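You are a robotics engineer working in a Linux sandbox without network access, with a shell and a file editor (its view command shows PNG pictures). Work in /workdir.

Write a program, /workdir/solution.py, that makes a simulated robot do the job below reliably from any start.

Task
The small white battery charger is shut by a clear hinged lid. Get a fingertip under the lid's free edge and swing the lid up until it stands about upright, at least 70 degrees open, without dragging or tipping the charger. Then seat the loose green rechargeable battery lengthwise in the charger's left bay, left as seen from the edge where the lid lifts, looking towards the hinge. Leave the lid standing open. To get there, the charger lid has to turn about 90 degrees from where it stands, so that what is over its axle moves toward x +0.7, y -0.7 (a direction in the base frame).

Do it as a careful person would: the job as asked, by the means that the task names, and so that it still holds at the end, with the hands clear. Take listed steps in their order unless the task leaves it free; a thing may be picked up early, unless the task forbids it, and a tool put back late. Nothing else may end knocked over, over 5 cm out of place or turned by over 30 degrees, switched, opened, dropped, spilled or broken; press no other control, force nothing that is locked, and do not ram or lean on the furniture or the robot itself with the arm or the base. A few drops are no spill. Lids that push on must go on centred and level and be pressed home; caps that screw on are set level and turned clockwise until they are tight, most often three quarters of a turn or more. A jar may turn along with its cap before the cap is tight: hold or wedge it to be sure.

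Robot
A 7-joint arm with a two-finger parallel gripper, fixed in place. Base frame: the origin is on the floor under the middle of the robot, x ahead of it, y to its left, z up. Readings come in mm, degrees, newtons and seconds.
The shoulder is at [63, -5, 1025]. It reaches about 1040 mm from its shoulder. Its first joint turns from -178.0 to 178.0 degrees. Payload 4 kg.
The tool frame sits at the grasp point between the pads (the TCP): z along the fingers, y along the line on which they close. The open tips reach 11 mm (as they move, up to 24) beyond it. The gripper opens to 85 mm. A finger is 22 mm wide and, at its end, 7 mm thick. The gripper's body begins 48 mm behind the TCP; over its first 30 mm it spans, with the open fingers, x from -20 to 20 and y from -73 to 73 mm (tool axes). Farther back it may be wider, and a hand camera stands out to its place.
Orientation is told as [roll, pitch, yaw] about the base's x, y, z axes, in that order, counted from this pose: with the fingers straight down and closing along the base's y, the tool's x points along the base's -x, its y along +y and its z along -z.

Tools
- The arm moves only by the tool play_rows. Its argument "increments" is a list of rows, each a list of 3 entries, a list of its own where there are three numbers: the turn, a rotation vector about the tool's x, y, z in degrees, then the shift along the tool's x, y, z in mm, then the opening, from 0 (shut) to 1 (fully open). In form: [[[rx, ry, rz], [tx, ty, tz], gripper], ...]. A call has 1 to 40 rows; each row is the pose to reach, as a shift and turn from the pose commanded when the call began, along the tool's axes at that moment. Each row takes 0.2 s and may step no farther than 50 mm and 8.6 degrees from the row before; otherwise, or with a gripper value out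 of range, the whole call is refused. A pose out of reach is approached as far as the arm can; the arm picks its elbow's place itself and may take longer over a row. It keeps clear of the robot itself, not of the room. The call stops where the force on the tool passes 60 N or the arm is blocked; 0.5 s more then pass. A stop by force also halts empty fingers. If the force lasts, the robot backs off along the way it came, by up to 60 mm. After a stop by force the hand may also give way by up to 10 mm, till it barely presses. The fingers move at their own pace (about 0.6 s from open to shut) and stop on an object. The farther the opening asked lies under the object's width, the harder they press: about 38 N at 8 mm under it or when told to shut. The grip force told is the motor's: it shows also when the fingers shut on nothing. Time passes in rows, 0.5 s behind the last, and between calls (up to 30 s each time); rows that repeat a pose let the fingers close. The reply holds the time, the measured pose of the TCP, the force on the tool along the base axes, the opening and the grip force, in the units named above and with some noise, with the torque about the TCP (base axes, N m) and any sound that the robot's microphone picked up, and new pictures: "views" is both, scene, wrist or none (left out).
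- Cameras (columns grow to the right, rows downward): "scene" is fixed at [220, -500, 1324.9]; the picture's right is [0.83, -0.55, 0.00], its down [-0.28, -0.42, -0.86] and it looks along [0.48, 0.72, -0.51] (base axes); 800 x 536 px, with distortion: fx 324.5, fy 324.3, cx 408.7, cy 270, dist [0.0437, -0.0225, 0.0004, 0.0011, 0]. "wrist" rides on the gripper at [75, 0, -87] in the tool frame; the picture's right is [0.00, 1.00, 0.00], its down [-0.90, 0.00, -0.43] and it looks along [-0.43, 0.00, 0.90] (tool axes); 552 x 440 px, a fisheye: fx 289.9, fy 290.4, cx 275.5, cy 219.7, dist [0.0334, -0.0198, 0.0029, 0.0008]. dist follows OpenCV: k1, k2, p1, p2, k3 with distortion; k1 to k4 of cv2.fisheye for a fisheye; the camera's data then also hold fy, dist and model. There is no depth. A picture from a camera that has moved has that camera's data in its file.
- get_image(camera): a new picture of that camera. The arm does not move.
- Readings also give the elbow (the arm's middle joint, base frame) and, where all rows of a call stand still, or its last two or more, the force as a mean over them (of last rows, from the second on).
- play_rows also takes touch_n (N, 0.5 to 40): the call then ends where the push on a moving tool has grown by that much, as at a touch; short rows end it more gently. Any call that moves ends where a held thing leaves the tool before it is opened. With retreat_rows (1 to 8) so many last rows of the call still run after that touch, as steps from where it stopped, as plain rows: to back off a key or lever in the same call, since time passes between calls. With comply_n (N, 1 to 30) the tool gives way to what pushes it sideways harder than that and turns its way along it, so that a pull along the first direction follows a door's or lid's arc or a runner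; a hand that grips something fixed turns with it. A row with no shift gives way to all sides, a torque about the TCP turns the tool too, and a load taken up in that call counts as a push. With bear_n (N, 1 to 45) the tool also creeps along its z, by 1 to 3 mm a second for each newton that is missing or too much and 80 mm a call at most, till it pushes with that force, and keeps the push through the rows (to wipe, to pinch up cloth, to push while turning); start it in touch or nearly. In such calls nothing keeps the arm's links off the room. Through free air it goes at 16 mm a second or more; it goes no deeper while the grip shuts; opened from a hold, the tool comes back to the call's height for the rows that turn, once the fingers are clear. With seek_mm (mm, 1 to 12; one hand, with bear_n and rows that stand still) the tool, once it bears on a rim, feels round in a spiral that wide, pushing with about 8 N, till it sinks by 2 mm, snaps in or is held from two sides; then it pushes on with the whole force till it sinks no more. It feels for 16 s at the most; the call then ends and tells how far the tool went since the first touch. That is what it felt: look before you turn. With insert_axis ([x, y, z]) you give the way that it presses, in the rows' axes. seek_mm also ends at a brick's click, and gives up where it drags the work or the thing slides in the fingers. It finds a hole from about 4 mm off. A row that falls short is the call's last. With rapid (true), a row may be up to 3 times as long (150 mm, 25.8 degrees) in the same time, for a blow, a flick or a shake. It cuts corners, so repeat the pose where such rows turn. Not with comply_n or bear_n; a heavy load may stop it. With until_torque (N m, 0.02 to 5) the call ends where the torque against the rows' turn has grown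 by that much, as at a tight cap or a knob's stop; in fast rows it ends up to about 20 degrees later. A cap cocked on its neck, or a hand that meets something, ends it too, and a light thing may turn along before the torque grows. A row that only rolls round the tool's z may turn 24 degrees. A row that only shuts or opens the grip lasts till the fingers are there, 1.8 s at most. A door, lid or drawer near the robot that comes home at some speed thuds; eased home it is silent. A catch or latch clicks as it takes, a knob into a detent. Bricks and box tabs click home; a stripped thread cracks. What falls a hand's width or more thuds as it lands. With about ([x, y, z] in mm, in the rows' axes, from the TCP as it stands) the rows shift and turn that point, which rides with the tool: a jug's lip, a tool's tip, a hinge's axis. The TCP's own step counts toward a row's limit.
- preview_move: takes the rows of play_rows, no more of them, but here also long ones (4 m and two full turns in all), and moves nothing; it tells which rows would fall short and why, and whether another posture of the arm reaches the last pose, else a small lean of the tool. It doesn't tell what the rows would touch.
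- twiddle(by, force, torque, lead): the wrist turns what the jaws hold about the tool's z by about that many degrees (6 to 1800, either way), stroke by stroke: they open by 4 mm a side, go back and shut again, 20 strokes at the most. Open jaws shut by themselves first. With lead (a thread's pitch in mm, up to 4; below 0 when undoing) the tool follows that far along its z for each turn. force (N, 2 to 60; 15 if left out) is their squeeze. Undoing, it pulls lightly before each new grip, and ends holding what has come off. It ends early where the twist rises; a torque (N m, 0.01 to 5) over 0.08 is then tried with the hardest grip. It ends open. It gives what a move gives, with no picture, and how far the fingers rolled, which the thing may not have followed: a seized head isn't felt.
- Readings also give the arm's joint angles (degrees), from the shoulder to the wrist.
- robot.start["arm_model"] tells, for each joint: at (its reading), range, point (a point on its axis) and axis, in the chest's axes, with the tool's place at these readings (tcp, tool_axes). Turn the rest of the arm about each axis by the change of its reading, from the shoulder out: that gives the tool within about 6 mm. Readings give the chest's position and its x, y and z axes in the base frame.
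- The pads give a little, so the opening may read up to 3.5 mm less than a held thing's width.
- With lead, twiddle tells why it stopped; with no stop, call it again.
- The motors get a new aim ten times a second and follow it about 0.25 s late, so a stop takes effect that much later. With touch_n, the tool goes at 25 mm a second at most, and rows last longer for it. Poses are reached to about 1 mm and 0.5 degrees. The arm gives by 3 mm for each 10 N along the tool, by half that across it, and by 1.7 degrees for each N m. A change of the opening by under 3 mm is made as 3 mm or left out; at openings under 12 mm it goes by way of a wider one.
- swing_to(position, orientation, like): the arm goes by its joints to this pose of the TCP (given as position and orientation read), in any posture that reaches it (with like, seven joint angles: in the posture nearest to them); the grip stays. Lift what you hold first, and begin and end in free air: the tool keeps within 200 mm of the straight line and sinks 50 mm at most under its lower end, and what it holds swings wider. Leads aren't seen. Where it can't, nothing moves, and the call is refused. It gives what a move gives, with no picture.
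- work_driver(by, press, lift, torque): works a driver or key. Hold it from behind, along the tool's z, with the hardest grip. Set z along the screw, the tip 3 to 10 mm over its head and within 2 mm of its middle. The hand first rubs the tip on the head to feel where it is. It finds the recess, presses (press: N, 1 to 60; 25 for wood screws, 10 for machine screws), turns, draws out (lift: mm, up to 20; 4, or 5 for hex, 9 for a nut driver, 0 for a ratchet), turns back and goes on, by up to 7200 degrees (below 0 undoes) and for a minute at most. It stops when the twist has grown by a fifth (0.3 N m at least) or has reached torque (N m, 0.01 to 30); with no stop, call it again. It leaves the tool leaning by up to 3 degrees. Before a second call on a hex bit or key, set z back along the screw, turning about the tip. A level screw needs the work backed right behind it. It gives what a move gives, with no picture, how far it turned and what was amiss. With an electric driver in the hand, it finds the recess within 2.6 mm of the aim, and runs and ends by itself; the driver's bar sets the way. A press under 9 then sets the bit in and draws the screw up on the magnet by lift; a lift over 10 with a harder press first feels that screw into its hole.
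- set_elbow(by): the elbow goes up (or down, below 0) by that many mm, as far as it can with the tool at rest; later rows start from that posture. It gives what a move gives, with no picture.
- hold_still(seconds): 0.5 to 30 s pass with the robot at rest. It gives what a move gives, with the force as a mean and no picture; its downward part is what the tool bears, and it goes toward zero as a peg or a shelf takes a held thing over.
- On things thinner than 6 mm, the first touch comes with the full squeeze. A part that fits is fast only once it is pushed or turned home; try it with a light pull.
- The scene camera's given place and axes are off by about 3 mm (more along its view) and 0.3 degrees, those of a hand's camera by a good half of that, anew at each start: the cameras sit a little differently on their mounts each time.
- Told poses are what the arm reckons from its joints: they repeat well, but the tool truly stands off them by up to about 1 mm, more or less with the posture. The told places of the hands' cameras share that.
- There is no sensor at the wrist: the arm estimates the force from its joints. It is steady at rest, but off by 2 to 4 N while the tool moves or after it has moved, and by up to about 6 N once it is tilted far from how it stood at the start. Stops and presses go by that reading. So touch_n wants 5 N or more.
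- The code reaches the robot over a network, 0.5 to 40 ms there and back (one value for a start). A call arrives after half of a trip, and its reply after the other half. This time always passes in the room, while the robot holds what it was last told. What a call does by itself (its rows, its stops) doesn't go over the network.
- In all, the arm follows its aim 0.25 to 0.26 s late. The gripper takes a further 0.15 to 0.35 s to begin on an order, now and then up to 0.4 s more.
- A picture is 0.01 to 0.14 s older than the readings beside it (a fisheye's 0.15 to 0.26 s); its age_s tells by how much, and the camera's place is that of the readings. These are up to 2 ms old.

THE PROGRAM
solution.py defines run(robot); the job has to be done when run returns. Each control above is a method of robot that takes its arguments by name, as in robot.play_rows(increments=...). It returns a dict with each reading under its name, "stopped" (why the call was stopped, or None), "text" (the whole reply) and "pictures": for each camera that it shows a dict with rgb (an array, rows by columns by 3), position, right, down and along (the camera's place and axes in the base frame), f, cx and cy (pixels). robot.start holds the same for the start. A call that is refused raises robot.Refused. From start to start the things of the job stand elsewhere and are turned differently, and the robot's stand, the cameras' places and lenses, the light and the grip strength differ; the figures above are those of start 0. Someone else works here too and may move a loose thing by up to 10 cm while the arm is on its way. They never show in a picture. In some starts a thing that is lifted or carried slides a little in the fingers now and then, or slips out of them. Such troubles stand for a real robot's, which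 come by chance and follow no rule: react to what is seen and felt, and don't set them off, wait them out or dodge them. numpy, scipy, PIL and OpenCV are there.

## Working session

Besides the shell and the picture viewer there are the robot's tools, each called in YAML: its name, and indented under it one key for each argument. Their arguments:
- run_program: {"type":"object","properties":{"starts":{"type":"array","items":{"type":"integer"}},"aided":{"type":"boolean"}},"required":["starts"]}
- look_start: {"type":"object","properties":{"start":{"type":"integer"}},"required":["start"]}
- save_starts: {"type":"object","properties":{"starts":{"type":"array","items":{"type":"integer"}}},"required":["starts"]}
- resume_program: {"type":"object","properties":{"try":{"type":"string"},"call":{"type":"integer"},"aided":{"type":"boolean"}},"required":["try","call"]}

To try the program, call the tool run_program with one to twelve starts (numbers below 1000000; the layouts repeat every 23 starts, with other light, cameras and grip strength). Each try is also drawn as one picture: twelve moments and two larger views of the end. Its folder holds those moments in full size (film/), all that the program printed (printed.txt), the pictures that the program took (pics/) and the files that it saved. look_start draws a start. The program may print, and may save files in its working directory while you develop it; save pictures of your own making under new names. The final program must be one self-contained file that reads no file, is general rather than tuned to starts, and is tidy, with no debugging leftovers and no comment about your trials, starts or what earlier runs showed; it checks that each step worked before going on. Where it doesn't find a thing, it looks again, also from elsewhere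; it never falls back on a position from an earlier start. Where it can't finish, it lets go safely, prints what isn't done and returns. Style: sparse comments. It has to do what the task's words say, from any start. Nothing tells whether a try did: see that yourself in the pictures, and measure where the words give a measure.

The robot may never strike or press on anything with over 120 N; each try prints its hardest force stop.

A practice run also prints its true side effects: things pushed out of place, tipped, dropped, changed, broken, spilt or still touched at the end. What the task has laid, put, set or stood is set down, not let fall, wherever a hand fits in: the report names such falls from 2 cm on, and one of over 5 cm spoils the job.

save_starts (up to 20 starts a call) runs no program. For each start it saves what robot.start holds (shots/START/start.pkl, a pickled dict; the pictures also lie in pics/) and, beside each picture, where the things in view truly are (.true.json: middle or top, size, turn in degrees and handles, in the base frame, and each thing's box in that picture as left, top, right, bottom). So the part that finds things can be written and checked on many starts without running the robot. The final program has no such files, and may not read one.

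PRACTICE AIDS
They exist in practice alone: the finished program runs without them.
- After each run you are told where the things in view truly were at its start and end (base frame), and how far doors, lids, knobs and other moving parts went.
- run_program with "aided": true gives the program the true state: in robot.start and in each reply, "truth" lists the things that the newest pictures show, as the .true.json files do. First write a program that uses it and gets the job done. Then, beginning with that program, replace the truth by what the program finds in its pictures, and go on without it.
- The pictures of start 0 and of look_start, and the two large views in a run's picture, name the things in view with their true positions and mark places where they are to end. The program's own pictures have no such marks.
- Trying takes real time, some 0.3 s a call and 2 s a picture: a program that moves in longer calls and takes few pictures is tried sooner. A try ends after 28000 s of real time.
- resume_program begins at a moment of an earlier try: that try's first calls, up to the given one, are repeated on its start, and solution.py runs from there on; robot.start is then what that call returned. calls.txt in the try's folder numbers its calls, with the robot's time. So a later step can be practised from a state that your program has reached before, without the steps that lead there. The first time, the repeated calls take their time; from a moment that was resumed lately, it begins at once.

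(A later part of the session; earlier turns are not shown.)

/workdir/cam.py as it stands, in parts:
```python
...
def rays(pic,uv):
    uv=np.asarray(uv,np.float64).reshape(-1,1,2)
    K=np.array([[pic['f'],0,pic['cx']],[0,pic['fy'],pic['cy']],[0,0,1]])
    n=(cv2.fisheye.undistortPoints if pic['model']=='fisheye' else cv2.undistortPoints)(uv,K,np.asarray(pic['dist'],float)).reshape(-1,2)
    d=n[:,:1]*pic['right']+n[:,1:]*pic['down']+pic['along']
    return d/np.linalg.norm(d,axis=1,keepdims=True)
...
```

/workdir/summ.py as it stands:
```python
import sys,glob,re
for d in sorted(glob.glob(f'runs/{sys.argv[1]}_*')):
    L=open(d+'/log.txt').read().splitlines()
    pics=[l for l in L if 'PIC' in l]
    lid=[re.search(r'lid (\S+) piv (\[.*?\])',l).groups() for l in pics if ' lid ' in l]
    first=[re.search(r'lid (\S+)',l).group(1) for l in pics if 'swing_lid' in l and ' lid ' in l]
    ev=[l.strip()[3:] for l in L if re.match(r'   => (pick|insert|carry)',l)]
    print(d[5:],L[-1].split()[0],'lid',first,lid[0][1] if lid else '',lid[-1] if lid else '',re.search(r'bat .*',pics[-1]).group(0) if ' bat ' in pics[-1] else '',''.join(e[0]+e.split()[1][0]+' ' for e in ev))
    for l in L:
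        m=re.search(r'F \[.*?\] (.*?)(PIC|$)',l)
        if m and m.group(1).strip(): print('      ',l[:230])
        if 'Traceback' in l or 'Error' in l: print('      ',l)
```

run_program:
  starts: [200,201,202,203,204,205,206,207,208,209,210,211]
  aided: true

```text
start 200: the program ran to its end; ended at 162 s after 82 calls; force stops 0; side effects: none; picture: runs/012_start200/film.png
truly, at the start (base frame, mm): charger lid middle [685.0, -56.0, 772.0], turned to -0.0 degrees (shut 0.0, open 105.0); rechargeable battery middle [616.0, 114.0, 747.0], turned -118.0 degrees; first charger bay top [699.0, -44.0, 754.0], turned -135.0 degrees; long socket rail switch middle [606.0, -167.0, 784.0], turned to 12.0 degrees (shut -12.0, open 12.0); charger plug middle [659.0, -221.0, 791.0], turned -135.0 degrees; charger cord middle [694.0, -175.0, 793.0]; fan plug middle [724.0, -286.0, 791.0], turned -135.0 degrees; battery charger middle [682.0, -53.0, 754.0], turned -135.0 degrees; fan cord middle [774.0, -286.0, 811.0]; fan rotor middle [831.0, -240.0, 820.0], turned to -0.0 degrees (shut 0.0, open 360.0); fume fan middle [832.0, -243.0, 805.0], turned -170.0 degrees; station plug middle [789.0, -351.0, 791.0], turned -135.0 degrees; soldering iron middle [841.0, -120.0, 776.0], turned -45.0 degrees; iron rest middle [843.0, -121.0, 761.0], turned -135.0 degrees
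truly, at the end (base frame, mm): charger lid middle [715.0, -86.0, 808.0], turned to 95.8 degrees (shut 0.0, open 105.0); rechargeable battery middle [699.0, -45.0, 761.0], turned -45.0 degrees; first charger bay top [700.0, -44.0, 754.0], turned -135.0 degrees; battery charger middle [683.0, -54.0, 754.0], turned -135.0 degrees; charger cord middle [694.0, -175.0, 793.0]; soldering iron middle [841.0, -120.0, 776.0], turned -45.0 degrees; long socket rail switch middle [606.0, -167.0, 784.0], turned to 12.0 degrees (shut -12.0, open 12.0); charger plug middle [659.0, -221.0, 791.0], turned -135.0 degrees; iron cord middle [854.0, -41.0, 748.0]; alkaline battery middle [814.0, 100.0, 751.0], turned -45.0 degrees; iron rest middle [843.0, -121.0, 761.0], turned -135.0 degrees; alkaline battery middle [837.0, 115.0, 751.0], turned -45.0 degrees; fan rotor middle [831.0, -240.0, 820.0], turned to -0.0 degrees (shut 0.0, open 360.0); fan switch middle [798.0, -213.0, 755.0], turned to -12.0 degrees (shut -12.0, open 12.0); fume fan middle [832.0, -243.0, 805.0], turned -170.0 degrees; blue battery tray middle [852.0, 138.0, 751.0], turned -135.0 degrees
truly, parts that move: charger lid turns from 0 (shut) to 105 (open) degrees: -0 at the start, -0 to 95.8 on the way, 95.8 at the end; long socket rail switch turns from -12 (shut) to 12 (open) degrees: 12 at the start, 12 to 12 on the way, 12 at the end; fan rotor turns from 0 (shut) to 360 (open) degrees: -0 at the start, -0 to -0 on the way, -0 at the end; fan switch turns from -12 (shut) to 12 (open) degrees: -12 at the start, -12 to -12 on the way, -12 at the end; sprung charger contact slides from 0 (shut) to 3 (open) mm: -0 at the start, -0 to 1.2 on the way, -0 at the end; test wheel turns from 0 (shut) to 360 (open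) degrees: -0 at the start, -0 to -0 on the way, -0 at the end
Done: the battery is seated and the lid stands 96 degrees open.

start 201: the program ran to its end; ended at 170 s after 86 calls; force stops 0; side effects: none; picture: runs/012_start201/film.png
truly, at the start (base frame, mm): charger lid middle [650.0, -91.0, 772.0], turned to -0.0 degrees (shut 0.0, open 105.0); rechargeable battery middle [536.0, 154.0, 747.0], turned -161.0 degrees; first charger bay top [663.0, -79.0, 754.0], turned -135.0 degrees; long socket rail switch middle [570.0, -203.0, 784.0], turned to 12.0 degrees (shut -12.0, open 12.0); battery charger middle [647.0, -88.0, 754.0], turned -135.0 degrees; charger cord middle [658.0, -210.0, 793.0]; charger plug middle [624.0, -256.0, 791.0], turned -135.0 degrees; soldering iron middle [806.0, -155.0, 776.0], turned -45.0 degrees; fan plug middle [689.0, -321.0, 791.0], turned -135.0 degrees; alkaline battery middle [779.0, 65.0, 751.0], turned -45.0 degrees; iron cord middle [819.0, -76.0, 748.0]; iron rest middle [807.0, -156.0, 761.0], turned -135.0 degrees; fan cord middle [738.0, -321.0, 811.0]; alkaline battery middle [802.0, 79.0, 751.0], turned -45.0 degrees; fume fan middle [796.0, -278.0, 805.0], turned -170.0 degrees; blue battery tray middle [817.0, 103.0, 751.0], turned -135.0 degrees
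truly, at the end (base frame, mm): charger lid middle [679.0, -121.0, 808.0], turned to 95.8 degrees (shut 0.0, open 105.0); rechargeable battery middle [664.0, -79.0, 761.0], turned -45.0 degrees; first charger bay top [664.0, -79.0, 754.0], turned -135.0 degrees; battery charger middle [647.0, -89.0, 754.0], turned -135.0 degrees; charger cord middle [659.0, -210.0, 793.0]; soldering iron middle [806.0, -155.0, 776.0], turned -45.0 degrees; long socket rail switch middle [570.0, -203.0, 784.0], turned to 12.0 degrees (shut -12.0, open 12.0); charger plug middle [624.0, -256.0, 791.0], turned -135.0 degrees; iron cord middle [819.0, -76.0, 748.0]; alkaline battery middle [779.0, 65.0, 751.0], turned -45.0 degrees; iron rest middle [807.0, -156.0, 761.0], turned -135.0 degrees; alkaline battery middle [802.0, 79.0, 751.0], turned -45.0 degrees; fan rotor middle [796.0, -275.0, 820.0], turned to -0.0 degrees (shut 0.0, open 360.0); fan switch middle [763.0, -248.0, 755.0], turned to -12.0 degrees (shut -12.0, open 12.0); fume fan middle [796.0, -278.0, 805.0], turned -170.0 degrees; blue battery tray middle [817.0, 103.0, 751.0], turned -135.0 degrees
truly, parts that move: charger lid turns from 0 (shut) to 105 (open) degrees: -0 at the start, -0 to 95.8 on the way, 95.8 at the end; long socket rail switch turns from -12 (shut) to 12 (open) degrees: 12 at the start, 12 to 12 on the way, 12 at the end; fan rotor turns from 0 (shut) to 360 (open) degrees: -0 at the start, -0 to -0 on the way, -0 at the end; fan switch turns from -12 (shut) to 12 (open) degrees: -12 at the start, -12 to -12 on the way, -12 at the end; sprung charger contact slides from 0 (shut) to 3 (open) mm: -0 at the start, -0 to 1.2 on the way, -0 at the end; test wheel turns from 0 (shut) to 360 (open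) degrees: -0 at the start, -0 to -0 on the way, -0 at the end
Done: the battery is seated and the lid stands 95 degrees open.

start 202: the program ran to its end; ended at 210 s after 101 calls; force stops 0; side effects: none; picture: runs/012_start202/film.png
truly, at the start (base frame, mm): charger lid middle [650.0, -162.0, 772.0], turned to -0.0 degrees (shut 0.0, open 105.0); rechargeable battery middle [532.0, 29.0, 747.0], turned 35.0 degrees; first charger bay top [663.0, -150.0, 754.0], turned -135.0 degrees; long socket rail switch middle [570.0, -273.0, 784.0], turned to 12.0 degrees (shut -12.0, open 12.0); charger plug middle [624.0, -327.0, 791.0], turned -135.0 degrees; charger cord middle [658.0, -280.0, 793.0]; battery charger middle [647.0, -159.0, 754.0], turned -135.0 degrees; fan plug middle [689.0, -392.0, 791.0], turned -135.0 degrees; fan cord middle [738.0, -392.0, 811.0]; fan rotor middle [796.0, -345.0, 820.0], turned to -0.0 degrees (shut 0.0, open 360.0); soldering iron middle [806.0, -226.0, 776.0], turned -45.0 degrees; fan switch middle [763.0, -319.0, 755.0], turned to -12.0 degrees (shut -12.0, open 12.0); fume fan middle [796.0, -349.0, 805.0], turned -170.0 degrees; station plug middle [754.0, -457.0, 791.0], turned -135.0 degrees; iron rest middle [807.0, -227.0, 761.0], turned -135.0 degrees
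truly, at the end (base frame, mm): charger lid middle [680.0, -192.0, 808.0], turned to 96.8 degrees (shut 0.0, open 105.0); rechargeable battery middle [664.0, -150.0, 761.0], turned -45.0 degrees; first charger bay top [664.0, -150.0, 754.0], turned -135.0 degrees; battery charger middle [648.0, -159.0, 754.0], turned -135.0 degrees; charger cord middle [659.0, -281.0, 793.0]; soldering iron middle [806.0, -226.0, 776.0], turned -45.0 degrees; long socket rail switch middle [570.0, -273.0, 784.0], turned to 12.0 degrees (shut -12.0, open 12.0); charger plug middle [624.0, -327.0, 791.0], turned -135.0 degrees; iron cord middle [819.0, -147.0, 748.0]; alkaline battery middle [779.0, -6.0, 751.0], turned -45.0 degrees; iron rest middle [807.0, -227.0, 761.0], turned -135.0 degrees; alkaline battery middle [802.0, 9.0, 751.0], turned -45.0 degrees; fan rotor middle [796.0, -345.0, 820.0], turned to -0.0 degrees (shut 0.0, open 360.0); fan switch middle [763.0, -319.0, 755.0], turned to -12.0 degrees (shut -12.0, open 12.0); fume fan middle [796.0, -349.0, 805.0], turned -170.0 degrees; blue battery tray middle [817.0, 32.0, 751.0], turned -135.0 degrees
truly, parts that move: charger lid turns from 0 (shut) to 105 (open) degrees: -0 at the start, -0 to 96.8 on the way, 96.8 at the end; long socket rail switch turns from -12 (shut) to 12 (open) degrees: 12 at the start, 12 to 12 on the way, 12 at the end; fan rotor turns from 0 (shut) to 360 (open) degrees: -0 at the start, -0 to -0 on the way, -0 at the end; fan switch turns from -12 (shut) to 12 (open) degrees: -12 at the start, -12 to -12 on the way, -12 at the end; test wheel turns from 0 (shut) to 360 (open) degrees: -0 at the start, -0 to -0 on the way, -0 at the end; sprung charger contact slides from 0 (shut) to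 3 (open) mm: -0 at the start, -0 to 1.2 on the way, -0 at the end
Done: the battery is seated and the lid stands 97 degrees open.

start 203: the program ran to its end; ended at 200 s after 105 calls; force stops 0; side effects: none; picture: runs/012_start203/film.png
truly, at the start (base frame, mm): charger lid middle [721.0, -91.0, 772.0], turned to -0.0 degrees (shut 0.0, open 105.0); rechargeable battery middle [761.0, 51.0, 747.0], turned -174.0 degrees; first charger bay top [734.0, -79.0, 754.0], turned -135.0 degrees
truly, at the end (base frame, mm): charger lid middle [750.0, -121.0, 808.0], turned to 95.9 degrees (shut 0.0, open 105.0); rechargeable battery middle [735.0, -79.0, 761.0], turned -45.0 degrees; first charger bay top [735.0, -79.0, 754.0], turned -135.0 degrees; battery charger middle [718.0, -89.0, 754.0], turned -135.0 degrees; charger cord middle [729.0, -210.0, 793.0]; soldering iron middle [877.0, -155.0, 776.0], turned -45.0 degrees; long socket rail switch middle [641.0, -203.0, 784.0], turned to 12.0 degrees (shut -12.0, open 12.0); charger plug middle [694.0, -256.0, 791.0], turned -135.0 degrees; iron cord middle [890.0, -77.0, 748.0]; alkaline battery middle [849.0, 64.0, 751.0], turned -45.0 degrees; iron rest middle [878.0, -157.0, 761.0], turned -135.0 degrees; alkaline battery middle [873.0, 79.0, 751.0], turned -45.0 degrees; fan rotor middle [867.0, -275.0, 820.0], turned to -0.0 degrees (shut 0.0, open 360.0); fan switch middle [833.0, -248.0, 755.0], turned to -12.0 degrees (shut -12.0, open 12.0); fume fan middle [867.0, -278.0, 805.0], turned -170.0 degrees; blue battery tray middle [887.0, 103.0, 751.0], turned -135.0 degrees
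truly, parts that move: charger lid turns from 0 (shut) to 105 (open) degrees: -0 at the start, -0 to 95.9 on the way, 95.9 at the end; long socket rail switch turns from -12 (shut) to 12 (open) degrees: 12 at the start, 12 to 12 on the way, 12 at the end; fan switch turns from -12 (shut) to 12 (open) degrees: -12 at the start, -12 to -12 on the way, -12 at the end; fan rotor turns from 0 (shut) to 360 (open) degrees: -0 at the start, -0 to -0 on the way, -0 at the end; sprung charger contact slides from 0 (shut) to 3 (open) mm: -0 at the start, -0 to 1.2 on the way, -0 at the end; test wheel turns from 0 (shut) to 360 (open) degrees: -0 at the start, -0 to -0 on the way, -0 at the end
Done: the battery is seated and the lid stands 95 degrees open.

start 204: the program ran to its end; ended at 219 s after 109 calls; force stops 0; side effects: none; picture: runs/012_start204/film.png
truly, at the start (base frame, mm): charger lid middle [721.0, -91.0, 772.0], turned to -0.0 degrees (shut 0.0, open 105.0); rechargeable battery middle [578.0, 194.0, 747.0], turned 90.0 degrees; first charger bay top [734.0, -79.0, 754.0], turned -135.0 degrees
truly, at the end (base frame, mm): charger lid middle [751.0, -122.0, 808.0], turned to 95.4 degrees (shut 0.0, open 105.0); rechargeable battery middle [736.0, -80.0, 761.0], turned -45.0 degrees; first charger bay top [736.0, -81.0, 754.0], turned -135.0 degrees; battery charger middle [719.0, -90.0, 754.0], turned -135.0 degrees; charger cord middle [730.0, -211.0, 793.0]; soldering iron middle [877.0, -155.0, 776.0], turned -45.0 degrees; long socket rail switch middle [641.0, -203.0, 784.0], turned to 12.0 degrees (shut -12.0, open 12.0); charger plug middle [694.0, -256.0, 791.0], turned -135.0 degrees; iron cord middle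 [890.0, -77.0, 748.0]; alkaline battery middle [849.0, 64.0, 751.0], turned -45.0 degrees; iron rest middle [878.0, -157.0, 761.0], turned -135.0 degrees; alkaline battery middle [873.0, 79.0, 751.0], turned -45.0 degrees; fan rotor middle [867.0, -275.0, 820.0], turned to -0.0 degrees (shut 0.0, open 360.0); fan switch middle [833.0, -248.0, 755.0], turned to -12.0 degrees (shut -12.0, open 12.0); fume fan middle [867.0, -278.0, 805.0], turned -170.0 degrees; blue battery tray middle [887.0, 103.0, 751.0], turned -135.0 degrees
truly, parts that move: charger lid turns from 0 (shut) to 105 (open) degrees: -0 at the start, -0 to 95.4 on the way, 95.4 at the end; long socket rail switch turns from -12 (shut) to 12 (open) degrees: 12 at the start, 12 to 12 on the way, 12 at the end; fan rotor turns from 0 (shut) to 360 (open) degrees: -0 at the start, -0 to -0 on the way, -0 at the end; fan switch turns from -12 (shut) to 12 (open) degrees: -12 at the start, -12 to -12 on the way, -12 at the end; sprung charger contact slides from 0 (shut) to 3 (open) mm: -0 at the start, -0 to 1.2 on the way, -0 at the end
Done: the battery is seated and the lid stands 95 degrees open.

start 205: the program ran to its end; ended at 189 s after 99 calls; force stops 0; side effects: none; picture: runs/012_start205/film.png
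truly, at the start (base frame, mm): charger lid middle [685.0, -127.0, 772.0], turned to -0.0 degrees (shut 0.0, open 105.0); rechargeable battery middle [651.0, -18.0, 747.0], turned 156.0 degrees; first charger bay top [699.0, -114.0, 754.0], turned -135.0 degrees
truly, at the end (base frame, mm): charger lid middle [715.0, -156.0, 808.0], turned to 96.7 degrees (shut 0.0, open 105.0); rechargeable battery middle [699.0, -114.0, 761.0], turned -45.0 degrees; first charger bay top [699.0, -114.0, 754.0], turned -135.0 degrees; battery charger middle [683.0, -124.0, 754.0], turned -135.0 degrees; charger cord middle [694.0, -245.0, 793.0]; soldering iron middle [841.0, -190.0, 776.0], turned -45.0 degrees; long socket rail switch middle [606.0, -238.0, 784.0], turned to 12.0 degrees (shut -12.0, open 12.0); charger plug middle [659.0, -291.0, 791.0], turned -135.0 degrees; iron cord middle [854.0, -112.0, 748.0]; alkaline battery middle [814.0, 29.0, 751.0], turned -45.0 degrees; iron rest middle [843.0, -192.0, 761.0], turned -135.0 degrees; alkaline battery middle [837.0, 44.0, 751.0], turned -45.0 degrees; fan rotor middle [831.0, -310.0, 820.0], turned to -0.0 degrees (shut 0.0, open 360.0); fan switch middle [798.0, -283.0, 755.0], turned to -12.0 degrees (shut -12.0, open 12.0); fume fan middle [832.0, -314.0, 805.0], turned -170.0 degrees; blue battery tray middle [852.0, 67.0, 751.0], turned -135.0 degrees
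truly, parts that move: charger lid turns from 0 (shut) to 105 (open) degrees: -0 at the start, -0 to 96.7 on the way, 96.7 at the end; long socket rail switch turns from -12 (shut) to 12 (open) degrees: 12 at the start, 12 to 12 on the way, 12 at the end; fan switch turns from -12 (shut) to 12 (open) degrees: -12 at the start, -12 to -12 on the way, -12 at the end; fan rotor turns from 0 (shut) to 360 (open) degrees: -0 at the start, -0 to -0 on the way, -0 at the end; test wheel turns from 0 (shut) to 360 (open) degrees: -0 at the start, -0 to -0 on the way, -0 at the end; sprung charger contact slides from 0 (shut) to 3 (open) mm: -0 at the start, -0 to 0.3 on the way, -0 at the end
Done: the battery is seated and the lid stands 96 degrees open.

start 206: the program ran to its end; ended at 175 s after 90 calls; force stops 0; side effects: none; picture: runs/012_start206/film.png
truly, at the start (base frame, mm): charger lid middle [615.0, -127.0, 772.0], turned to -0.0 degrees (shut 0.0, open 105.0); rechargeable battery middle [457.0, 110.0, 747.0], turned -151.0 degrees; first charger bay top [628.0, -114.0, 754.0], turned -135.0 degrees; long socket rail switch middle [535.0, -238.0, 784.0], turned to 12.0 degrees (shut -12.0, open 12.0); charger plug middle [588.0, -291.0, 791.0], turned -135.0 degrees; charger cord middle [623.0, -245.0, 793.0]; fan plug middle [653.0, -356.0, 791.0], turned -135.0 degrees; battery charger middle [612.0, -124.0, 754.0], turned -135.0 degrees; fan cord middle [703.0, -357.0, 811.0]
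truly, at the end (base frame, mm): charger lid middle [644.0, -156.0, 808.0], turned to 96.4 degrees (shut 0.0, open 105.0); rechargeable battery middle [628.0, -115.0, 761.0], turned -45.0 degrees; first charger bay top [628.0, -115.0, 754.0], turned -135.0 degrees; battery charger middle [612.0, -124.0, 754.0], turned -135.0 degrees; charger cord middle [623.0, -245.0, 793.0]; soldering iron middle [771.0, -190.0, 776.0], turned -45.0 degrees; long socket rail switch middle [535.0, -238.0, 784.0], turned to 12.0 degrees (shut -12.0, open 12.0); charger plug middle [588.0, -291.0, 791.0], turned -135.0 degrees; iron cord middle [784.0, -112.0, 748.0]; alkaline battery middle [743.0, 29.0, 751.0], turned -45.0 degrees; iron rest middle [772.0, -192.0, 761.0], turned -135.0 degrees; alkaline battery middle [766.0, 44.0, 751.0], turned -45.0 degrees; fan rotor middle [761.0, -310.0, 820.0], turned to -0.0 degrees (shut 0.0, open 360.0); fan switch middle [727.0, -283.0, 755.0], turned to -12.0 degrees (shut -12.0, open 12.0); fume fan middle [761.0, -314.0, 805.0], turned -170.0 degrees; blue battery tray middle [781.0, 67.0, 751.0], turned -135.0 degrees
truly, parts that move: charger lid turns from 0 (shut) to 105 (open) degrees: -0 at the start, -0 to 96.4 on the way, 96.4 at the end; long socket rail switch turns from -12 (shut) to 12 (open) degrees: 12 at the start, 12 to 12 on the way, 12 at the end; test wheel turns from 0 (shut) to 360 (open) degrees: -0 at the start, -0 to -0 on the way, -0 at the end; fan rotor turns from 0 (shut) to 360 (open) degrees: -0 at the start, -0 to -0 on the way, -0 at the end; fan switch turns from -12 (shut) to 12 (open) degrees: -12 at the start, -12 to -12 on the way, -12 at the end; sprung charger contact slides from 0 (shut) to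 3 (open) mm: -0 at the start, -0 to 1.2 on the way, -0 at the end
Done: the battery is seated and the lid stands 96 degrees open.

start 207: the program ran to its end; ended at 152 s after 83 calls; force stops 0; side effects: none; picture: runs/012_start207/film.png
truly, at the start (base frame, mm): charger lid middle [685.0, -127.0, 772.0], turned to -0.0 degrees (shut 0.0, open 105.0); rechargeable battery middle [701.0, 65.0, 747.0], turned 30.0 degrees; first charger bay top [699.0, -114.0, 754.0], turned -135.0 degrees
truly, at the end (base frame, mm): charger lid middle [715.0, -156.0, 808.0], turned to 95.8 degrees (shut 0.0, open 105.0); rechargeable battery middle [699.0, -116.0, 761.0], turned -45.0 degrees; first charger bay top [700.0, -115.0, 754.0], turned -135.0 degrees; battery charger middle [683.0, -124.0, 754.0], turned -135.0 degrees; charger cord middle [694.0, -245.0, 793.0]; soldering iron middle [841.0, -190.0, 776.0], turned -45.0 degrees; long socket rail switch middle [606.0, -238.0, 784.0], turned to 12.0 degrees (shut -12.0, open 12.0); charger plug middle [659.0, -291.0, 791.0], turned -135.0 degrees; iron cord middle [854.0, -112.0, 748.0]; alkaline battery middle [814.0, 29.0, 751.0], turned -45.0 degrees; iron rest middle [843.0, -192.0, 761.0], turned -135.0 degrees; alkaline battery middle [837.0, 44.0, 751.0], turned -45.0 degrees; fan rotor middle [831.0, -310.0, 820.0], turned to -0.0 degrees (shut 0.0, open 360.0); fan switch middle [798.0, -283.0, 755.0], turned to -12.0 degrees (shut -12.0, open 12.0); fume fan middle [832.0, -314.0, 805.0], turned -170.0 degrees; blue battery tray middle [852.0, 67.0, 751.0], turned -135.0 degrees
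truly, parts that move: charger lid turns from 0 (shut) to 105 (open) degrees: -0 at the start, -0 to 95.8 on the way, 95.8 at the end; long socket rail switch turns from -12 (shut) to 12 (open) degrees: 12 at the start, 12 to 12 on the way, 12 at the end; fan switch turns from -12 (shut) to 12 (open) degrees: -12 at the start, -12 to -12 on the way, -12 at the end; fan rotor turns from 0 (shut) to 360 (open) degrees: -0 at the start, -0 to -0 on the way, -0 at the end; test wheel turns from 0 (shut) to 360 (open) degrees: -0 at the start, -0 to -0 on the way, -0 at the end; sprung charger contact slides from 0 (shut) to 3 (open) mm: -0 at the start, -0 to 1.2 on the way, -0 at the end; tester plunger slides from 0 (shut) to 8 (open) mm: -0 at the start, -0 to -0 on the way, -0 at the end
Done: the battery is seated and the lid stands 96 degrees open.

start 208: the program ran to its end; ended at 197 s after 102 calls; force stops 0; side effects: none; picture: runs/012_start208/film.png
truly, at the start (base frame, mm): charger lid middle [721.0, -91.0, 772.0], turned to -0.0 degrees (shut 0.0, open 105.0); rechargeable battery middle [588.0, 96.0, 747.0], turned -29.0 degrees; first charger bay top [734.0, -79.0, 754.0], turned -135.0 degrees; long socket rail switch middle [641.0, -203.0, 784.0], turned to 12.0 degrees (shut -12.0, open 12.0); charger plug middle [694.0, -256.0, 791.0], turned -135.0 degrees; charger cord middle [729.0, -210.0, 793.0]; fan plug middle [759.0, -321.0, 791.0], turned -135.0 degrees; battery charger middle [718.0, -88.0, 754.0], turned -135.0 degrees; fan cord middle [809.0, -321.0, 811.0]; station plug middle [824.0, -386.0, 791.0], turned -135.0 degrees; fan rotor middle [867.0, -275.0, 820.0], turned to -0.0 degrees (shut 0.0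, open 360.0); fan switch middle [833.0, -248.0, 755.0], turned to -12.0 degrees (shut -12.0, open 12.0); fume fan middle [867.0, -278.0, 805.0], turned -170.0 degrees
truly, at the end (base frame, mm): charger lid middle [750.0, -121.0, 808.0], turned to 96.0 degrees (shut 0.0, open 105.0); rechargeable battery middle [735.0, -80.0, 761.0], turned -45.0 degrees; first charger bay top [735.0, -80.0, 754.0], turned -135.0 degrees; battery charger middle [719.0, -89.0, 754.0], turned -135.0 degrees; charger cord middle [729.0, -210.0, 793.0]; soldering iron middle [877.0, -155.0, 776.0], turned -45.0 degrees; long socket rail switch middle [641.0, -203.0, 784.0], turned to 12.0 degrees (shut -12.0, open 12.0); charger plug middle [694.0, -256.0, 791.0], turned -135.0 degrees; iron cord middle [890.0, -77.0, 748.0]; alkaline battery middle [849.0, 64.0, 751.0], turned -45.0 degrees; iron rest middle [878.0, -157.0, 761.0], turned -135.0 degrees; alkaline battery middle [873.0, 79.0, 751.0], turned -45.0 degrees; fan rotor middle [867.0, -275.0, 820.0], turned to -0.0 degrees (shut 0.0, open 360.0); fan switch middle [833.0, -248.0, 755.0], turned to -12.0 degrees (shut -12.0, open 12.0); fume fan middle [867.0, -278.0, 805.0], turned -170.0 degrees; blue battery tray middle [887.0, 103.0, 751.0], turned -135.0 degrees
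truly, parts that move: charger lid turns from 0 (shut) to 105 (open) degrees: -0 at the start, -0 to 96 on the way, 96 at the end; long socket rail switch turns from -12 (shut) to 12 (open) degrees: 12 at the start, 12 to 12 on the way, 12 at the end; fan rotor turns from 0 (shut) to 360 (open) degrees: -0 at the start, -0 to -0 on the way, -0 at the end; fan switch turns from -12 (shut) to 12 (open) degrees: -12 at the start, -12 to -12 on the way, -12 at the end; sprung charger contact slides from 0 (shut) to 3 (open) mm: -0 at the start, -0 to 1.2 on the way, -0 at the end
Done: the battery is seated and the lid stands 96 degrees open.

start 209: the program ran to its end; ended at 163 s after 82 calls; force stops 0; side effects: none; picture: runs/012_start209/film.png
truly, at the start (base frame, mm): charger lid middle [721.0, -91.0, 772.0], turned to -0.0 degrees (shut 0.0, open 105.0); rechargeable battery middle [737.0, 45.0, 747.0], turned 43.0 degrees; first charger bay top [734.0, -79.0, 754.0], turned -135.0 degrees; long socket rail switch middle [641.0, -203.0, 784.0], turned to 12.0 degrees (shut -12.0, open 12.0); charger plug middle [694.0, -256.0, 791.0], turned -135.0 degrees; charger cord middle [729.0, -210.0, 793.0]; fan plug middle [759.0, -321.0, 791.0], turned -135.0 degrees; fan cord middle [809.0, -321.0, 811.0]
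truly, at the end (base frame, mm): charger lid middle [750.0, -121.0, 808.0], turned to 95.5 degrees (shut 0.0, open 105.0); rechargeable battery middle [735.0, -79.0, 761.0], turned -45.0 degrees; first charger bay top [735.0, -79.0, 754.0], turned -135.0 degrees; battery charger middle [718.0, -89.0, 754.0], turned -135.0 degrees; charger cord middle [729.0, -210.0, 793.0]; soldering iron middle [877.0, -155.0, 776.0], turned -45.0 degrees; long socket rail switch middle [641.0, -203.0, 784.0], turned to 12.0 degrees (shut -12.0, open 12.0); charger plug middle [694.0, -256.0, 791.0], turned -135.0 degrees; iron cord middle [890.0, -76.0, 748.0]; alkaline battery middle [849.0, 65.0, 751.0], turned -45.0 degrees; iron rest middle [878.0, -156.0, 761.0], turned -135.0 degrees; alkaline battery middle [873.0, 79.0, 751.0], turned -45.0 degrees; fan rotor middle [867.0, -275.0, 820.0], turned to -0.0 degrees (shut 0.0, open 360.0); fan switch middle [833.0, -248.0, 755.0], turned to -12.0 degrees (shut -12.0, open 12.0); fume fan middle [867.0, -278.0, 805.0], turned -170.0 degrees; blue battery tray middle [887.0, 103.0, 751.0], turned -135.0 degrees
truly, parts that move: charger lid turns from 0 (shut) to 105 (open) degrees: -0 at the start, -0 to 95.5 on the way, 95.5 at the end; long socket rail switch turns from -12 (shut) to 12 (open) degrees: 12 at the start, 12 to 12 on the way, 12 at the end; fan switch turns from -12 (shut) to 12 (open) degrees: -12 at the start, -12 to -12 on the way, -12 at the end; fan rotor turns from 0 (shut) to 360 (open) degrees: -0 at the start, -0 to -0 on the way, -0 at the end; sprung charger contact slides from 0 (shut) to 3 (open) mm: -0 at the start, -0 to 1.2 on the way, -0 at the end; test wheel turns from 0 (shut) to 360 (open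) degrees: -0 at the start, -0 to -0 on the way, -0 at the end
Done: the battery is seated and the lid stands 96 degrees open.

start 210: the program ran to its end; ended at 160 s after 85 calls; force stops 0; side effects: none; picture: runs/012_start210/film.png
truly, at the start (base frame, mm): charger lid middle [615.0, -127.0, 772.0], turned to -0.0 degrees (shut 0.0, open 105.0); rechargeable battery middle [602.0, 38.0, 747.0], turned 142.0 degrees; first charger bay top [628.0, -114.0, 754.0], turned -135.0 degrees; battery charger middle [612.0, -124.0, 754.0], turned -135.0 degrees; alkaline battery middle [743.0, 29.0, 751.0], turned -45.0 degrees; long socket rail switch middle [535.0, -238.0, 784.0], turned to 12.0 degrees (shut -12.0, open 12.0); alkaline battery middle [766.0, 44.0, 751.0], turned -45.0 degrees; blue battery tray middle [781.0, 67.0, 751.0], turned -135.0 degrees; charger cord middle [623.0, -245.0, 793.0]
truly, at the end (base frame, mm): charger lid middle [644.0, -157.0, 808.0], turned to 96.1 degrees (shut 0.0, open 105.0); rechargeable battery middle [629.0, -115.0, 761.0], turned -45.0 degrees; first charger bay top [629.0, -115.0, 754.0], turned -135.0 degrees; battery charger middle [613.0, -124.0, 754.0], turned -135.0 degrees; charger cord middle [623.0, -246.0, 793.0]; soldering iron middle [771.0, -190.0, 776.0], turned -45.0 degrees; long socket rail switch middle [535.0, -238.0, 784.0], turned to 12.0 degrees (shut -12.0, open 12.0); charger plug middle [588.0, -291.0, 791.0], turned -135.0 degrees; iron cord middle [784.0, -112.0, 748.0]; alkaline battery middle [743.0, 29.0, 751.0], turned -45.0 degrees; iron rest middle [772.0, -192.0, 761.0], turned -135.0 degrees; alkaline battery middle [766.0, 44.0, 751.0], turned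 -45.0 degrees; fan rotor middle [761.0, -310.0, 820.0], turned to -0.0 degrees (shut 0.0, open 360.0); fan switch middle [727.0, -283.0, 755.0], turned to -12.0 degrees (shut -12.0, open 12.0); fume fan middle [761.0, -314.0, 805.0], turned -170.0 degrees; blue battery tray middle [781.0, 67.0, 751.0], turned -135.0 degrees
truly, parts that move: charger lid turns from 0 (shut) to 105 (open) degrees: -0 at the start, -0 to 96.1 on the way, 96.1 at the end; long socket rail switch turns from -12 (shut) to 12 (open) degrees: 12 at the start, 12 to 12 on the way, 12 at the end; test wheel turns from 0 (shut) to 360 (open) degrees: -0 at the start, -0 to -0 on the way, -0 at the end; fan rotor turns from 0 (shut) to 360 (open) degrees: -0 at the start, -0 to -0 on the way, -0 at the end; fan switch turns from -12 (shut) to 12 (open) degrees: -12 at the start, -12 to -12 on the way, -12 at the end; sprung charger contact slides from 0 (shut) to 3 (open) mm: -0 at the start, -0 to 1.2 on the way, -0 at the end
Done: the battery is seated and the lid stands 96 degrees open.

start 211: the program ran to its end; ended at 199 s after 102 calls; force stops 0; side effects: none; picture: runs/012_start211/film.png
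truly, at the start (base frame, mm): charger lid middle [650.0, -162.0, 772.0], turned to -0.0 degrees (shut 0.0, open 105.0); rechargeable battery middle [518.0, 5.0, 747.0], turned -49.0 degrees; first charger bay top [663.0, -150.0, 754.0], turned -135.0 degrees; long socket rail switch middle [570.0, -273.0, 784.0], turned to 12.0 degrees (shut -12.0, open 12.0); charger plug middle [624.0, -327.0, 791.0], turned -135.0 degrees; charger cord middle [658.0, -280.0, 793.0]; fan plug middle [689.0, -392.0, 791.0], turned -135.0 degrees; battery charger middle [647.0, -159.0, 754.0], turned -135.0 degrees
truly, at the end (base frame, mm): charger lid middle [680.0, -192.0, 808.0], turned to 96.8 degrees (shut 0.0, open 105.0); rechargeable battery middle [663.0, -151.0, 761.0], turned -45.0 degrees; first charger bay top [664.0, -150.0, 754.0], turned -135.0 degrees; battery charger middle [648.0, -159.0, 754.0], turned -135.0 degrees; charger cord middle [659.0, -281.0, 793.0]; soldering iron middle [806.0, -226.0, 776.0], turned -45.0 degrees; long socket rail switch middle [570.0, -273.0, 784.0], turned to 12.0 degrees (shut -12.0, open 12.0); charger plug middle [624.0, -327.0, 791.0], turned -135.0 degrees; iron cord middle [819.0, -147.0, 748.0]; alkaline battery middle [779.0, -6.0, 751.0], turned -45.0 degrees; iron rest middle [807.0, -227.0, 761.0], turned -135.0 degrees; alkaline battery middle [802.0, 9.0, 751.0], turned -45.0 degrees; fan rotor middle [796.0, -345.0, 820.0], turned to -0.0 degrees (shut 0.0, open 360.0); fan switch middle [763.0, -319.0, 755.0], turned to -12.0 degrees (shut -12.0, open 12.0); fume fan middle [796.0, -349.0, 805.0], turned -170.0 degrees; blue battery tray middle [817.0, 32.0, 751.0], turned -135.0 degrees
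truly, parts that move: charger lid turns from 0 (shut) to 105 (open) degrees: -0 at the start, -0 to 96.8 on the way, 96.8 at the end; long socket rail switch turns from -12 (shut) to 12 (open) degrees: 12 at the start, 12 to 12 on the way, 12 at the end; test wheel turns from 0 (shut) to 360 (open) degrees: -0 at the start, -0 to -0 on the way, -0 at the end; fan switch turns from -12 (shut) to 12 (open) degrees: -12 at the start, -12 to -12 on the way, -12 at the end; fan rotor turns from 0 (shut) to 360 (open) degrees: -0 at the start, -0 to -0 on the way, -0 at the end; sprung charger contact slides from 0 (shut) to 3 (open) mm: -0 at the start, -0 to 1.2 on the way, -0 at the end
Done: the battery is seated and the lid stands 97 degrees open.
```

```bash
cd /workdir; python summ.py 012; for s in 202 204 205; do echo == $s; grep -E "watch.look|insert.look|=> (pick|insert|carry)|find_battery.look_twice.travel|put_aside|press.move" runs/012_start$s/log.txt | sed 's/F \[[^]]*\]//; s/lid [0-9.]* piv \[[^]]*\]//' | cut -c1-150 | grep -E "PIC|=>" ; done
```

```text
012_start200 162 lid ['-0.0', '-0.0', '-0.0', '11.4'] [711.0, -82.0] ('95.8', '[712.0, -83.0]') bat [ 4.9 17.7 21. ] yaw -45.0 tilt 0 pT cT cT iT 
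012_start201 170 lid ['-0.0', '-0.0', '-0.0', '12.0'] [676.0, -117.0] ('95.8', '[676.0, -118.0]') bat [ 4.9 19.1 21. ] yaw -45.0 tilt 2 pT cT cT iT 
012_start202 210 lid ['-0.0', '-0.0', '-0.0', '11.5'] [676.0, -188.0] ('96.8', '[676.0, -188.0]') bat [ 5.6 18.4 21. ] yaw -45.0 tilt 90 pF pT cT cT iT 
012_start203 200 lid ['-0.0', '-0.0', '-0.0', '11.7'] [747.0, -117.0] ('95.9', '[747.0, -118.0]') bat [ 4.9 19.1 21. ] yaw -45.0 tilt 38 pT cF iF pT cT cT iT 
       114 insert.carry.travel [-75.1  67.6  57.7] y-102.8 w0.0 F [-1.3, -1.5, -0.1] stopped in row 11: the held thing left the tool; the commanded pose is now the measured one  
012_start204 219 lid ['-0.0', '-0.0', '-0.0', '11.7'] [747.0, -117.0] ('95.4', '[748.0, -119.0]') bat [ 4.9 19.1 21. ] yaw -45.0 tilt 45 pT cF iF pT cT cT iT 
       115 carry.rise.move [-299.1  102.5   57.4] y90.2 w0.0 F [0.6, -0.7, 0.4] stopped in row 4: the held thing left the tool; the commanded pose is now the measured one  
012_start205 189 lid ['-0.0', '-0.0', '-0.0', '12.7'] [711.0, -153.0] ('96.7', '[712.0, -153.0]') bat [ 4.2 18.4 21. ] yaw -45.0 tilt 111 pF pT cT cT iT 
012_start206 175 lid ['-0.0', '-0.0', '-0.0', '12.0'] [641.0, -153.0] ('96.4', '[641.0, -153.0]') bat [ 4.9 17.7 21. ] yaw -45.0 tilt 0 pT cT cT iT 
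012_start207 152 lid ['-0.0', '-0.0', '-0.0', '11.9'] [711.0, -153.0] ('95.8', '[712.0, -153.0]') bat [ 5.6 17.  21. ] yaw -45.0 tilt 0 pT cT cT iT 
012_start208 197 lid ['-0.0', '-0.0', '-0.0', '12.0'] [747.0, -117.0] ('96.0', '[747.0, -118.0]') bat [ 5.6 18.4 21. ] yaw -45.0 tilt 108 pT cF iF pT cT cT iT 
       117 insert.carry.travel [-79.8  17.2  58.3] y-44.7 w0.0 F [-0.2, -1.2, 1.3] stopped in row 6: the held thing left the tool; the commanded pose is now the measured one  
012_start209 163 lid ['-0.0', '-0.0', '-0.0', '11.6'] [747.0, -117.0] ('95.5', '[747.0, -118.0]') bat [ 4.9 19.1 21. ] yaw -45.0 tilt 3 pT cT cT iT 
012_start210 160 lid ['-0.0', '-0.0', '-0.0', '11.3'] [641.0, -153.0] ('96.1', '[641.0, -153.0]') bat [ 5.6 18.4 21. ] yaw -45.0 tilt 2 pT cT cT iT 
012_start211 199 lid ['-0.0', '-0.0', '-0.0', '12.3'] [676.0, -188.0] ('96.8', '[677.0, -188.0]') bat [ 4.9 16.3 21. ] yaw -45.0 tilt 1 pT cT cT iT 
== 202
96 watch.look.wait [-214.9   50.8   62.4] y-145.8 w34.3    PIC17  bat [-277.2   56.6    7. ] yaw 130.0 tilt 94
106 watch.look.wait [-215.4   50.    61.8] y34.3 w34.3    PIC18  bat [-277.2   56.6    7. ] yaw 130.0 tilt 94
   => pick False
134 watch.look.wait [-278.1   55.6   62. ] y130.3 w34.3    PIC21  bat [-277.2   56.6    7. ] yaw 130.0 tilt 94
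144 watch.look.wait [-277.6   56.4   61.9] y-49.7 w34.3    PIC22  bat [-277.2   56.6    7. ] yaw 130.0 tilt 94
154 watch.look.wait [-277.9   55.4   61.7] y130.1 w34.3    PIC23  bat [-277.2   56.6    7. ] yaw 130.0 tilt 94
157 watch.look.wait [-277.3   55.9   47.3] y130.1 w34.3    PIC24  bat [-277.2   56.6    7. ] yaw 130.0 tilt 94
   => pick True
   => carry True
170 insert.look.wait [-80.   19.6  58. ] y-45.5 w13.9    PIC25  bat [-79.9  19.1  38. ] yaw -46.0 tilt 94
   => carry True
173 insert.look.wait [ 5.3 17.6 57.7] y-45.4 w13.9    PIC26  bat [ 5.6 17.  38. ] yaw -46.0 tilt 94
   => insert True
== 204
88 watch.look.wait [-299.5  102.6   62.3] y90.7 w34.4    PIC17  bat [-300.5  101.1    7. ] yaw 90.0 tilt 0
97 watch.look.wait [-298.9  102.2   61.9] y-90.1 w34.4    PIC18  bat [-300.5  101.1    7. ] yaw 90.0 tilt 0
107 watch.look.wait [-299.   102.    62.2] y89.8 w34.4    PIC19  bat [-300.5  101.1    7. ] yaw 90.0 tilt 0
109 watch.look.wait [-299.4  102.6   46.9] y89.8 w34.4    PIC20  bat [-300.5  101.1    7. ] yaw 90.0 tilt 0
   => pick True
   => carry False
   => insert False
143 watch.look.wait [-305.1   93.6   62.3] y93.5 w34.4    PIC23  bat [-306.2   92.6    7. ] yaw 93.0 tilt 48
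153 watch.look.wait [-304.8   94.6   62.4] y-87.2 w34.4    PIC24  bat [-306.2   92.6    7. ] yaw 93.0 tilt 48
163 watch.look.wait [-305.7   93.8   62.3] y93.2 w34.4    PIC25  bat [-306.2   92.6    7. ] yaw 93.0 tilt 48
165 watch.look.wait [-304.1   94.3   46.8] y92.8 w34.4    PIC26  bat [-306.2   92.6    7. ] yaw 93.0 tilt 48
   => pick True
   => carry True
179 insert.look.wait [-80.9  18.3  57.5] y-44.9 w14.0    PIC27  bat [-79.9  17.7  38. ] yaw -45.0 tilt 47
   => carry True
182 insert.look.wait [ 5.  17.7 58.8] y-44.4 w14.0    PIC28  bat [ 4.9 17.7 39. ] yaw -44.0 tilt 47
   => insert True
== 205
84 watch.look.wait [-97.5  51.2  62.1] y154.6 w34.6    PIC17  bat [-56.6  97.6   7. ] yaw 156.0 tilt 111
95 watch.look.wait [-97.4  52.3  62.5] y-25.1 w34.6    PIC18  bat [-56.6  97.6   7. ] yaw 156.0 tilt 111
   => pick False
115 watch.look.wait [-55.5  98.   62.3] y154.9 w34.6    PIC21  bat [-56.6  97.6   7. ] yaw 156.0 tilt 111
124 watch.look.wait [-56.   98.9  62. ] y-24.8 w34.6    PIC22  bat [-56.6  97.6   7. ] yaw 156.0 tilt 111
135 watch.look.wait [-55.   97.3  63.3] y155.1 w34.6    PIC23  bat [-56.6  97.6   7. ] yaw 156.0 tilt 111
137 watch.look.wait [-55.7  98.9  46.6] y155.1 w34.6    PIC24  bat [-56.6  97.6   7. ] yaw 156.0 tilt 111
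   => pick True
   => carry True
150 insert.look.wait [-80.1  17.7  57.6] y-45.2 w14.0    PIC25  bat [-79.9  17.7  39. ] yaw -45.0 tilt 113
   => carry True
152 insert.look.wait [ 3.4 18.4 58.2] y-45.3 w14.0    PIC26  bat [ 3.5 17.7 40. ] yaw -45.0 tilt 112
   => insert True
```

```bash
cd /workdir; grep -E "register|swing_lid.look|release|press.move" runs/012_start204/log.txt | cut -c1-150; for d in runs/012_*; do echo $d $(grep -E "=> register" $d/log.txt | sed 's/.*loc//; s/yaw.*//' | tr -d '\n'); done; for d in runs/012_*; do grep -A1 "insert.look" $d/log.txt | grep -B1 "=> fit" | sed 's/.*insert.look.wait//; s/ w1.*bat/ bat/; s/=> fit.*loc/fit/; s/np.float64//' | tr -d '\n'; echo; done;  for d in runs/012_*; do echo $(grep -E "press.move" $d/log.txt | sed -n 2p | cut -d' ' -f3- | cut -c1-90) $(grep "=> fit" $d/log.txt | tail -2 | sed 's/.*loc//; s/np.float64//'); done
```

```text
30 swing_lid.look.wait [-30.  -34.9  88. ] y-134.9 w85.3 F [0.1, 1.0, 1.3]   PIC7 lid -0.0 piv [747.0, -117.0] bat [-298.4  100.4    7. ] yaw 90.0 til
32 swing_lid.look.wait [-28.9  12.   87.9] y-134.8 w85.3 F [-0.7, 0.7, 0.0]   PIC8 lid -0.0 piv [747.0, -117.0] bat [-298.4  100.4    7. ] yaw 90.0 ti
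35 swing_lid.look.wait [-17.8   0.5  71.6] y-135.1 w85.3 F [0.1, 2.5, 2.2]   PIC9 lid -0.0 piv [747.0, -117.0] bat [-298.4  100.4    7. ] yaw 90.0 til
42 swing_lid.look.wait [-5.8  0.1 78.8] y-134.9 w85.3 F [0.0, 1.8, -0.2]   PIC10 lid 11.7 piv [747.0, -118.0] bat [-299.1  101.1    7. ] yaw 90.0 tilt
   => register [718.3 -89.7 741. ] loc [1.8 0.4 0. ] yaw -44.7 pitch 0.0
   => register [718.4 -89.7 741. ] loc [0.1 0.1 0. ] yaw -44.6 pitch 0.0
188 release.set_grip.wait [ 4.8 18.6 46.8] y-44.9 w22.8 F [0.0, -0.5, 0.9]   
190 insert.release.move [ 4.7 18.4 61.6] y-44.9 w22.8 F [0.3, -0.3, -0.4]   
   => register [718.5 -89.6 741. ] loc [0.  0.1 0. ] yaw -44.6 pitch 0.0
203 load_battery.press.move [ 4.7 18.4 64.1] y-45.0 w0.0 F [0.9, -0.7, 0.3]   
207 load_battery.press.move [ 6.2 18.1 50.6] y-44.4 w0.0 F [-1.4, -0.2, 5.5]   
208 load_battery.press.move [ 5.9 17.2 61. ] y-44.5 w0.0 F [-0.2, 0.0, -0.7]   
   => register [718.5 -90.  741. ] loc [ 0.2 -0.3  0. ] yaw -44.7 pitch 0.0
runs/012_start200 [0.6 0. 0. ] [-0.1 -0.1 0. ] [ 0.4 -0. 0. ] [-0.2 0.1 0. ]
runs/012_start201 [ 0.5 -0.1 0. ] [-0. 0.4 0. ] [-0.2 -0.1 0. ] [ 0.3 -0.3 0. ]
runs/012_start202 [0.6 0.1 0. ] [-0.2 0. 0. ] [-0. 0. 0.] [0. 0.1 0. ]
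runs/012_start203 [0.3 0.7 0. ] [ 0.2 -0. 0. ] [-0.1 0. 0. ] [ 0. -0.2 0. ]
runs/012_start204 [1.8 0.4 0. ] [0.1 0.1 0. ] [0. 0.1 0. ] [ 0.2 -0.3 0. ]
runs/012_start205 [0.5 0.1 0. ] [0.1 0.5 0. ] [-0.3 -0.8 0. ] [-0.2 0.3 0. ]
runs/012_start206 [0.3 0.3 0. ] [0.5 0.1 0. ] [-0.5 -0.5 0. ] [-0. -0. 0.]
runs/012_start207 [ 1.1 -0.1 0. ] [ 0.2 -0.4 0. ] [-0.3 0.2 0. ] [0.3 0. 0. ]
runs/012_start208 [0.6 0.3 0. ] [-0.1 -0.1 0. ] [0.8 0.3 0. ] [-0.2 -0.3 0. ]
runs/012_start209 [0.4 0.2 0. ] [0.1 0.4 0. ] [ 0.1 -0.4 0. ] [ 0.1 -0.1 0. ]
runs/012_start210 [0.8 0.5 0. ] [ 0.1 -0.1 0. ] [ 0.3 -0.3 0. ] [-0.2 0.2 0. ]
runs/012_start211 [ 0.4 -0.1 0. ] [0.2 0.4 0. ] [-0.2 -0.4 0. ] [0. 0.3 0. ] [ 0. -0.1 0. ] [0. 0.3 0. ]
 [-80.9  17.9  57.3] y-45.4 bat [-80.6  18.4  37. ] yaw -45.0 tilt 2   fit [-80.5  18.   37.2] yaw -45.1 pitch 1.0', (0.32))
 [-79.8  18.1  57.3] y-45.2 bat [-79.9  17.7  38. ] yaw -45.0 tilt 2   fit [-80.1  18.2  37.5] yaw -44.9 pitch 1.5', (0.41))
 [-80.   19.6  58. ] y-45.5 bat [-79.9  19.1  38. ] yaw -46.0 tilt 94   fit [-80.4  19.6  38.5] yaw -45.5 pitch 0.6', (0.5))
 [-80.2  18.4  58.1] y-45.4 bat [-80.6  19.8  38. ] yaw -46.0 tilt 36   fit [-80.7  18.4  38.2] yaw -44.8 pitch 1.7', (0.74))
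 [-80.9  18.3  57.5] y-44.9 bat [-79.9  17.7  38. ] yaw -45.0 tilt 47   fit [-80.2  18.2  36.8] yaw -44.9 pitch 1.4', (0.64))
 [-80.1  17.7  57.6] y-45.2 bat [-79.9  17.7  39. ] yaw -45.0 tilt 113   fit [-78.7  18.   37.9] yaw -44.9 pitch -0.3', (0.67))
 [-80.7  18.3  57.8] y-45.4 bat [-81.3  19.1  39. ] yaw -46.0 tilt 0   fit [-80.1  18.6  37.7] yaw -45.3 pitch 1.2', (0.5))
 [-80.4  18.2  58. ] y-45.2 bat [-79.2  18.4  38. ] yaw -45.0 tilt 2   fit [-80.2  18.3  37.9] yaw -45.4 pitch 1.1', (0.21))
 [-79.6  18.   58. ] y-44.7 bat [-80.6  18.4  38. ] yaw -45.0 tilt 105   fit [-79.5  17.9  37.3] yaw -44.7 pitch 0.9', (0.72))
 [-79.8  18.6  58.4] y-45.1 bat [-79.9  19.1  39. ] yaw -45.0 tilt 1   fit [-79.3  18.5  38.7] yaw -45.4 pitch 0.1', (0.48))
 [-80.   18.1  58.3] y-45.7 bat [-79.9  19.1  38. ] yaw -46.0 tilt 2   fit [-80.1  18.   38.3] yaw -45.7 pitch 1.5', (0.54))
 [-80.6  18.2  58.1] y-45.0 bat [-80.6  18.4  38. ] yaw -45.0 tilt 1   fit [-81.1  18.3  38.2] yaw -44.9 pitch 1.6', (0.36))
[ 5.3 18.5 51.2] y-45.5 w0.0 F [-0.5, -1.2, 5.4] [ 6.5 18.3 25.8] yaw -44.8 pitch 10.2', (0.29)) [ 5.4 18.2 21.4] yaw -45.1 pitch -3.2', (0.33))
[ 5.4 18.3 49.9] y-44.8 w0.0 F [-1.8, -1.1, 9.9] [ 6.1 18.1 27.2] yaw -45.1 pitch -0.3', (0.3)) [ 5.2 18.5 21.3] yaw -45.5 pitch -2.8', (0.37))
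[ 5.1 18.3 51.4] y-45.4 w0.0 F [-2.1, 0.9, 10.0] [ 6.3 18. 26.6] yaw -44.6 pitch 9.7', (0.29)) [ 5.4 18. 22. ] yaw -45.2 pitch -3.2', (0.33))
[ 5.2 18.6 49.5] y-45.2 w0.0 F [-1.3, -1.7, 5.5] [ 7.3 18.8 23.9] yaw -44.9 pitch 9.6', (0.32)) [ 5.5 19.1 20.6] yaw -45.2 pitch -3.4', (0.43))
[ 6.2 18.1 50.6] y-44.4 w0.0 F [-1.4, -0.2, 5.5] [ 7.3 18.3 24.1] yaw -45.4 pitch 10.0', (0.33)) [ 5.2 18.4 21.7] yaw -46.2 pitch -1.9', (0.44))
[ 5.2 18.4 50.7] y-45.0 w0.0 F [0.4, 2.9, 5.7] [ 5.3 17.9 28.2] yaw -45.3 pitch 0.2', (0.38)) [ 5.1 18.1 21.6] yaw -45.7 pitch -3.4', (0.39))
[ 5.3 18.3 50.9] y-45.4 w0.0 F [-1.2, 0.0, 8.3] [ 6.3 17.9 26.1] yaw -45.1 pitch 10.9', (0.34)) [ 5. 18. 22.2] yaw -45.6 pitch -2.9', (0.4))
[ 5.5 18.7 51.1] y-45.1 w0.0 F [-3.1, -0.6, 7.3] [ 6.7 17.7 25.6] yaw -44.8 pitch 11.4', (0.31)) [ 4.5 18. 22.6] yaw -45.1 pitch -1.0', (0.29))
[ 5.4 19.2 50.5] y-45.1 w0.0 F [-2.3, 1.3, 9.1] [ 5.8 17.9 26.4] yaw -45.2 pitch -3.3', (0.49)) [ 5.6 18.4 21.5] yaw -46.0 pitch -3.3', (0.37))
[ 5.7 18.5 50.8] y-45.7 w0.0 F [-3.8, 1.5, 7.2] [ 5.6 18.6 26.5] yaw -45.7 pitch -2.9', (0.37)) [ 4.8 18.6 23. ] yaw -45.9 pitch -2.3', (0.36))
[ 5.5 18.9 50.9] y-45.5 w0.0 F [-2.5, -0.2, 8.4] [ 6.5 17.8 25.5] yaw -45.4 pitch 10.5', (0.33)) [ 5.1 18.1 22. ] yaw -45.8 pitch -3.2', (0.35))
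[ 4.5 18.5 51.2] y-45.4 w0.0 F [-1.8, 1.6, 8.4] [ 5.7 17. 20.7] yaw -45.3 pitch -4.3', (0.36)) [ 5.2 16.8 22.1] yaw -45.2 pitch -3.2', (0.32))
```

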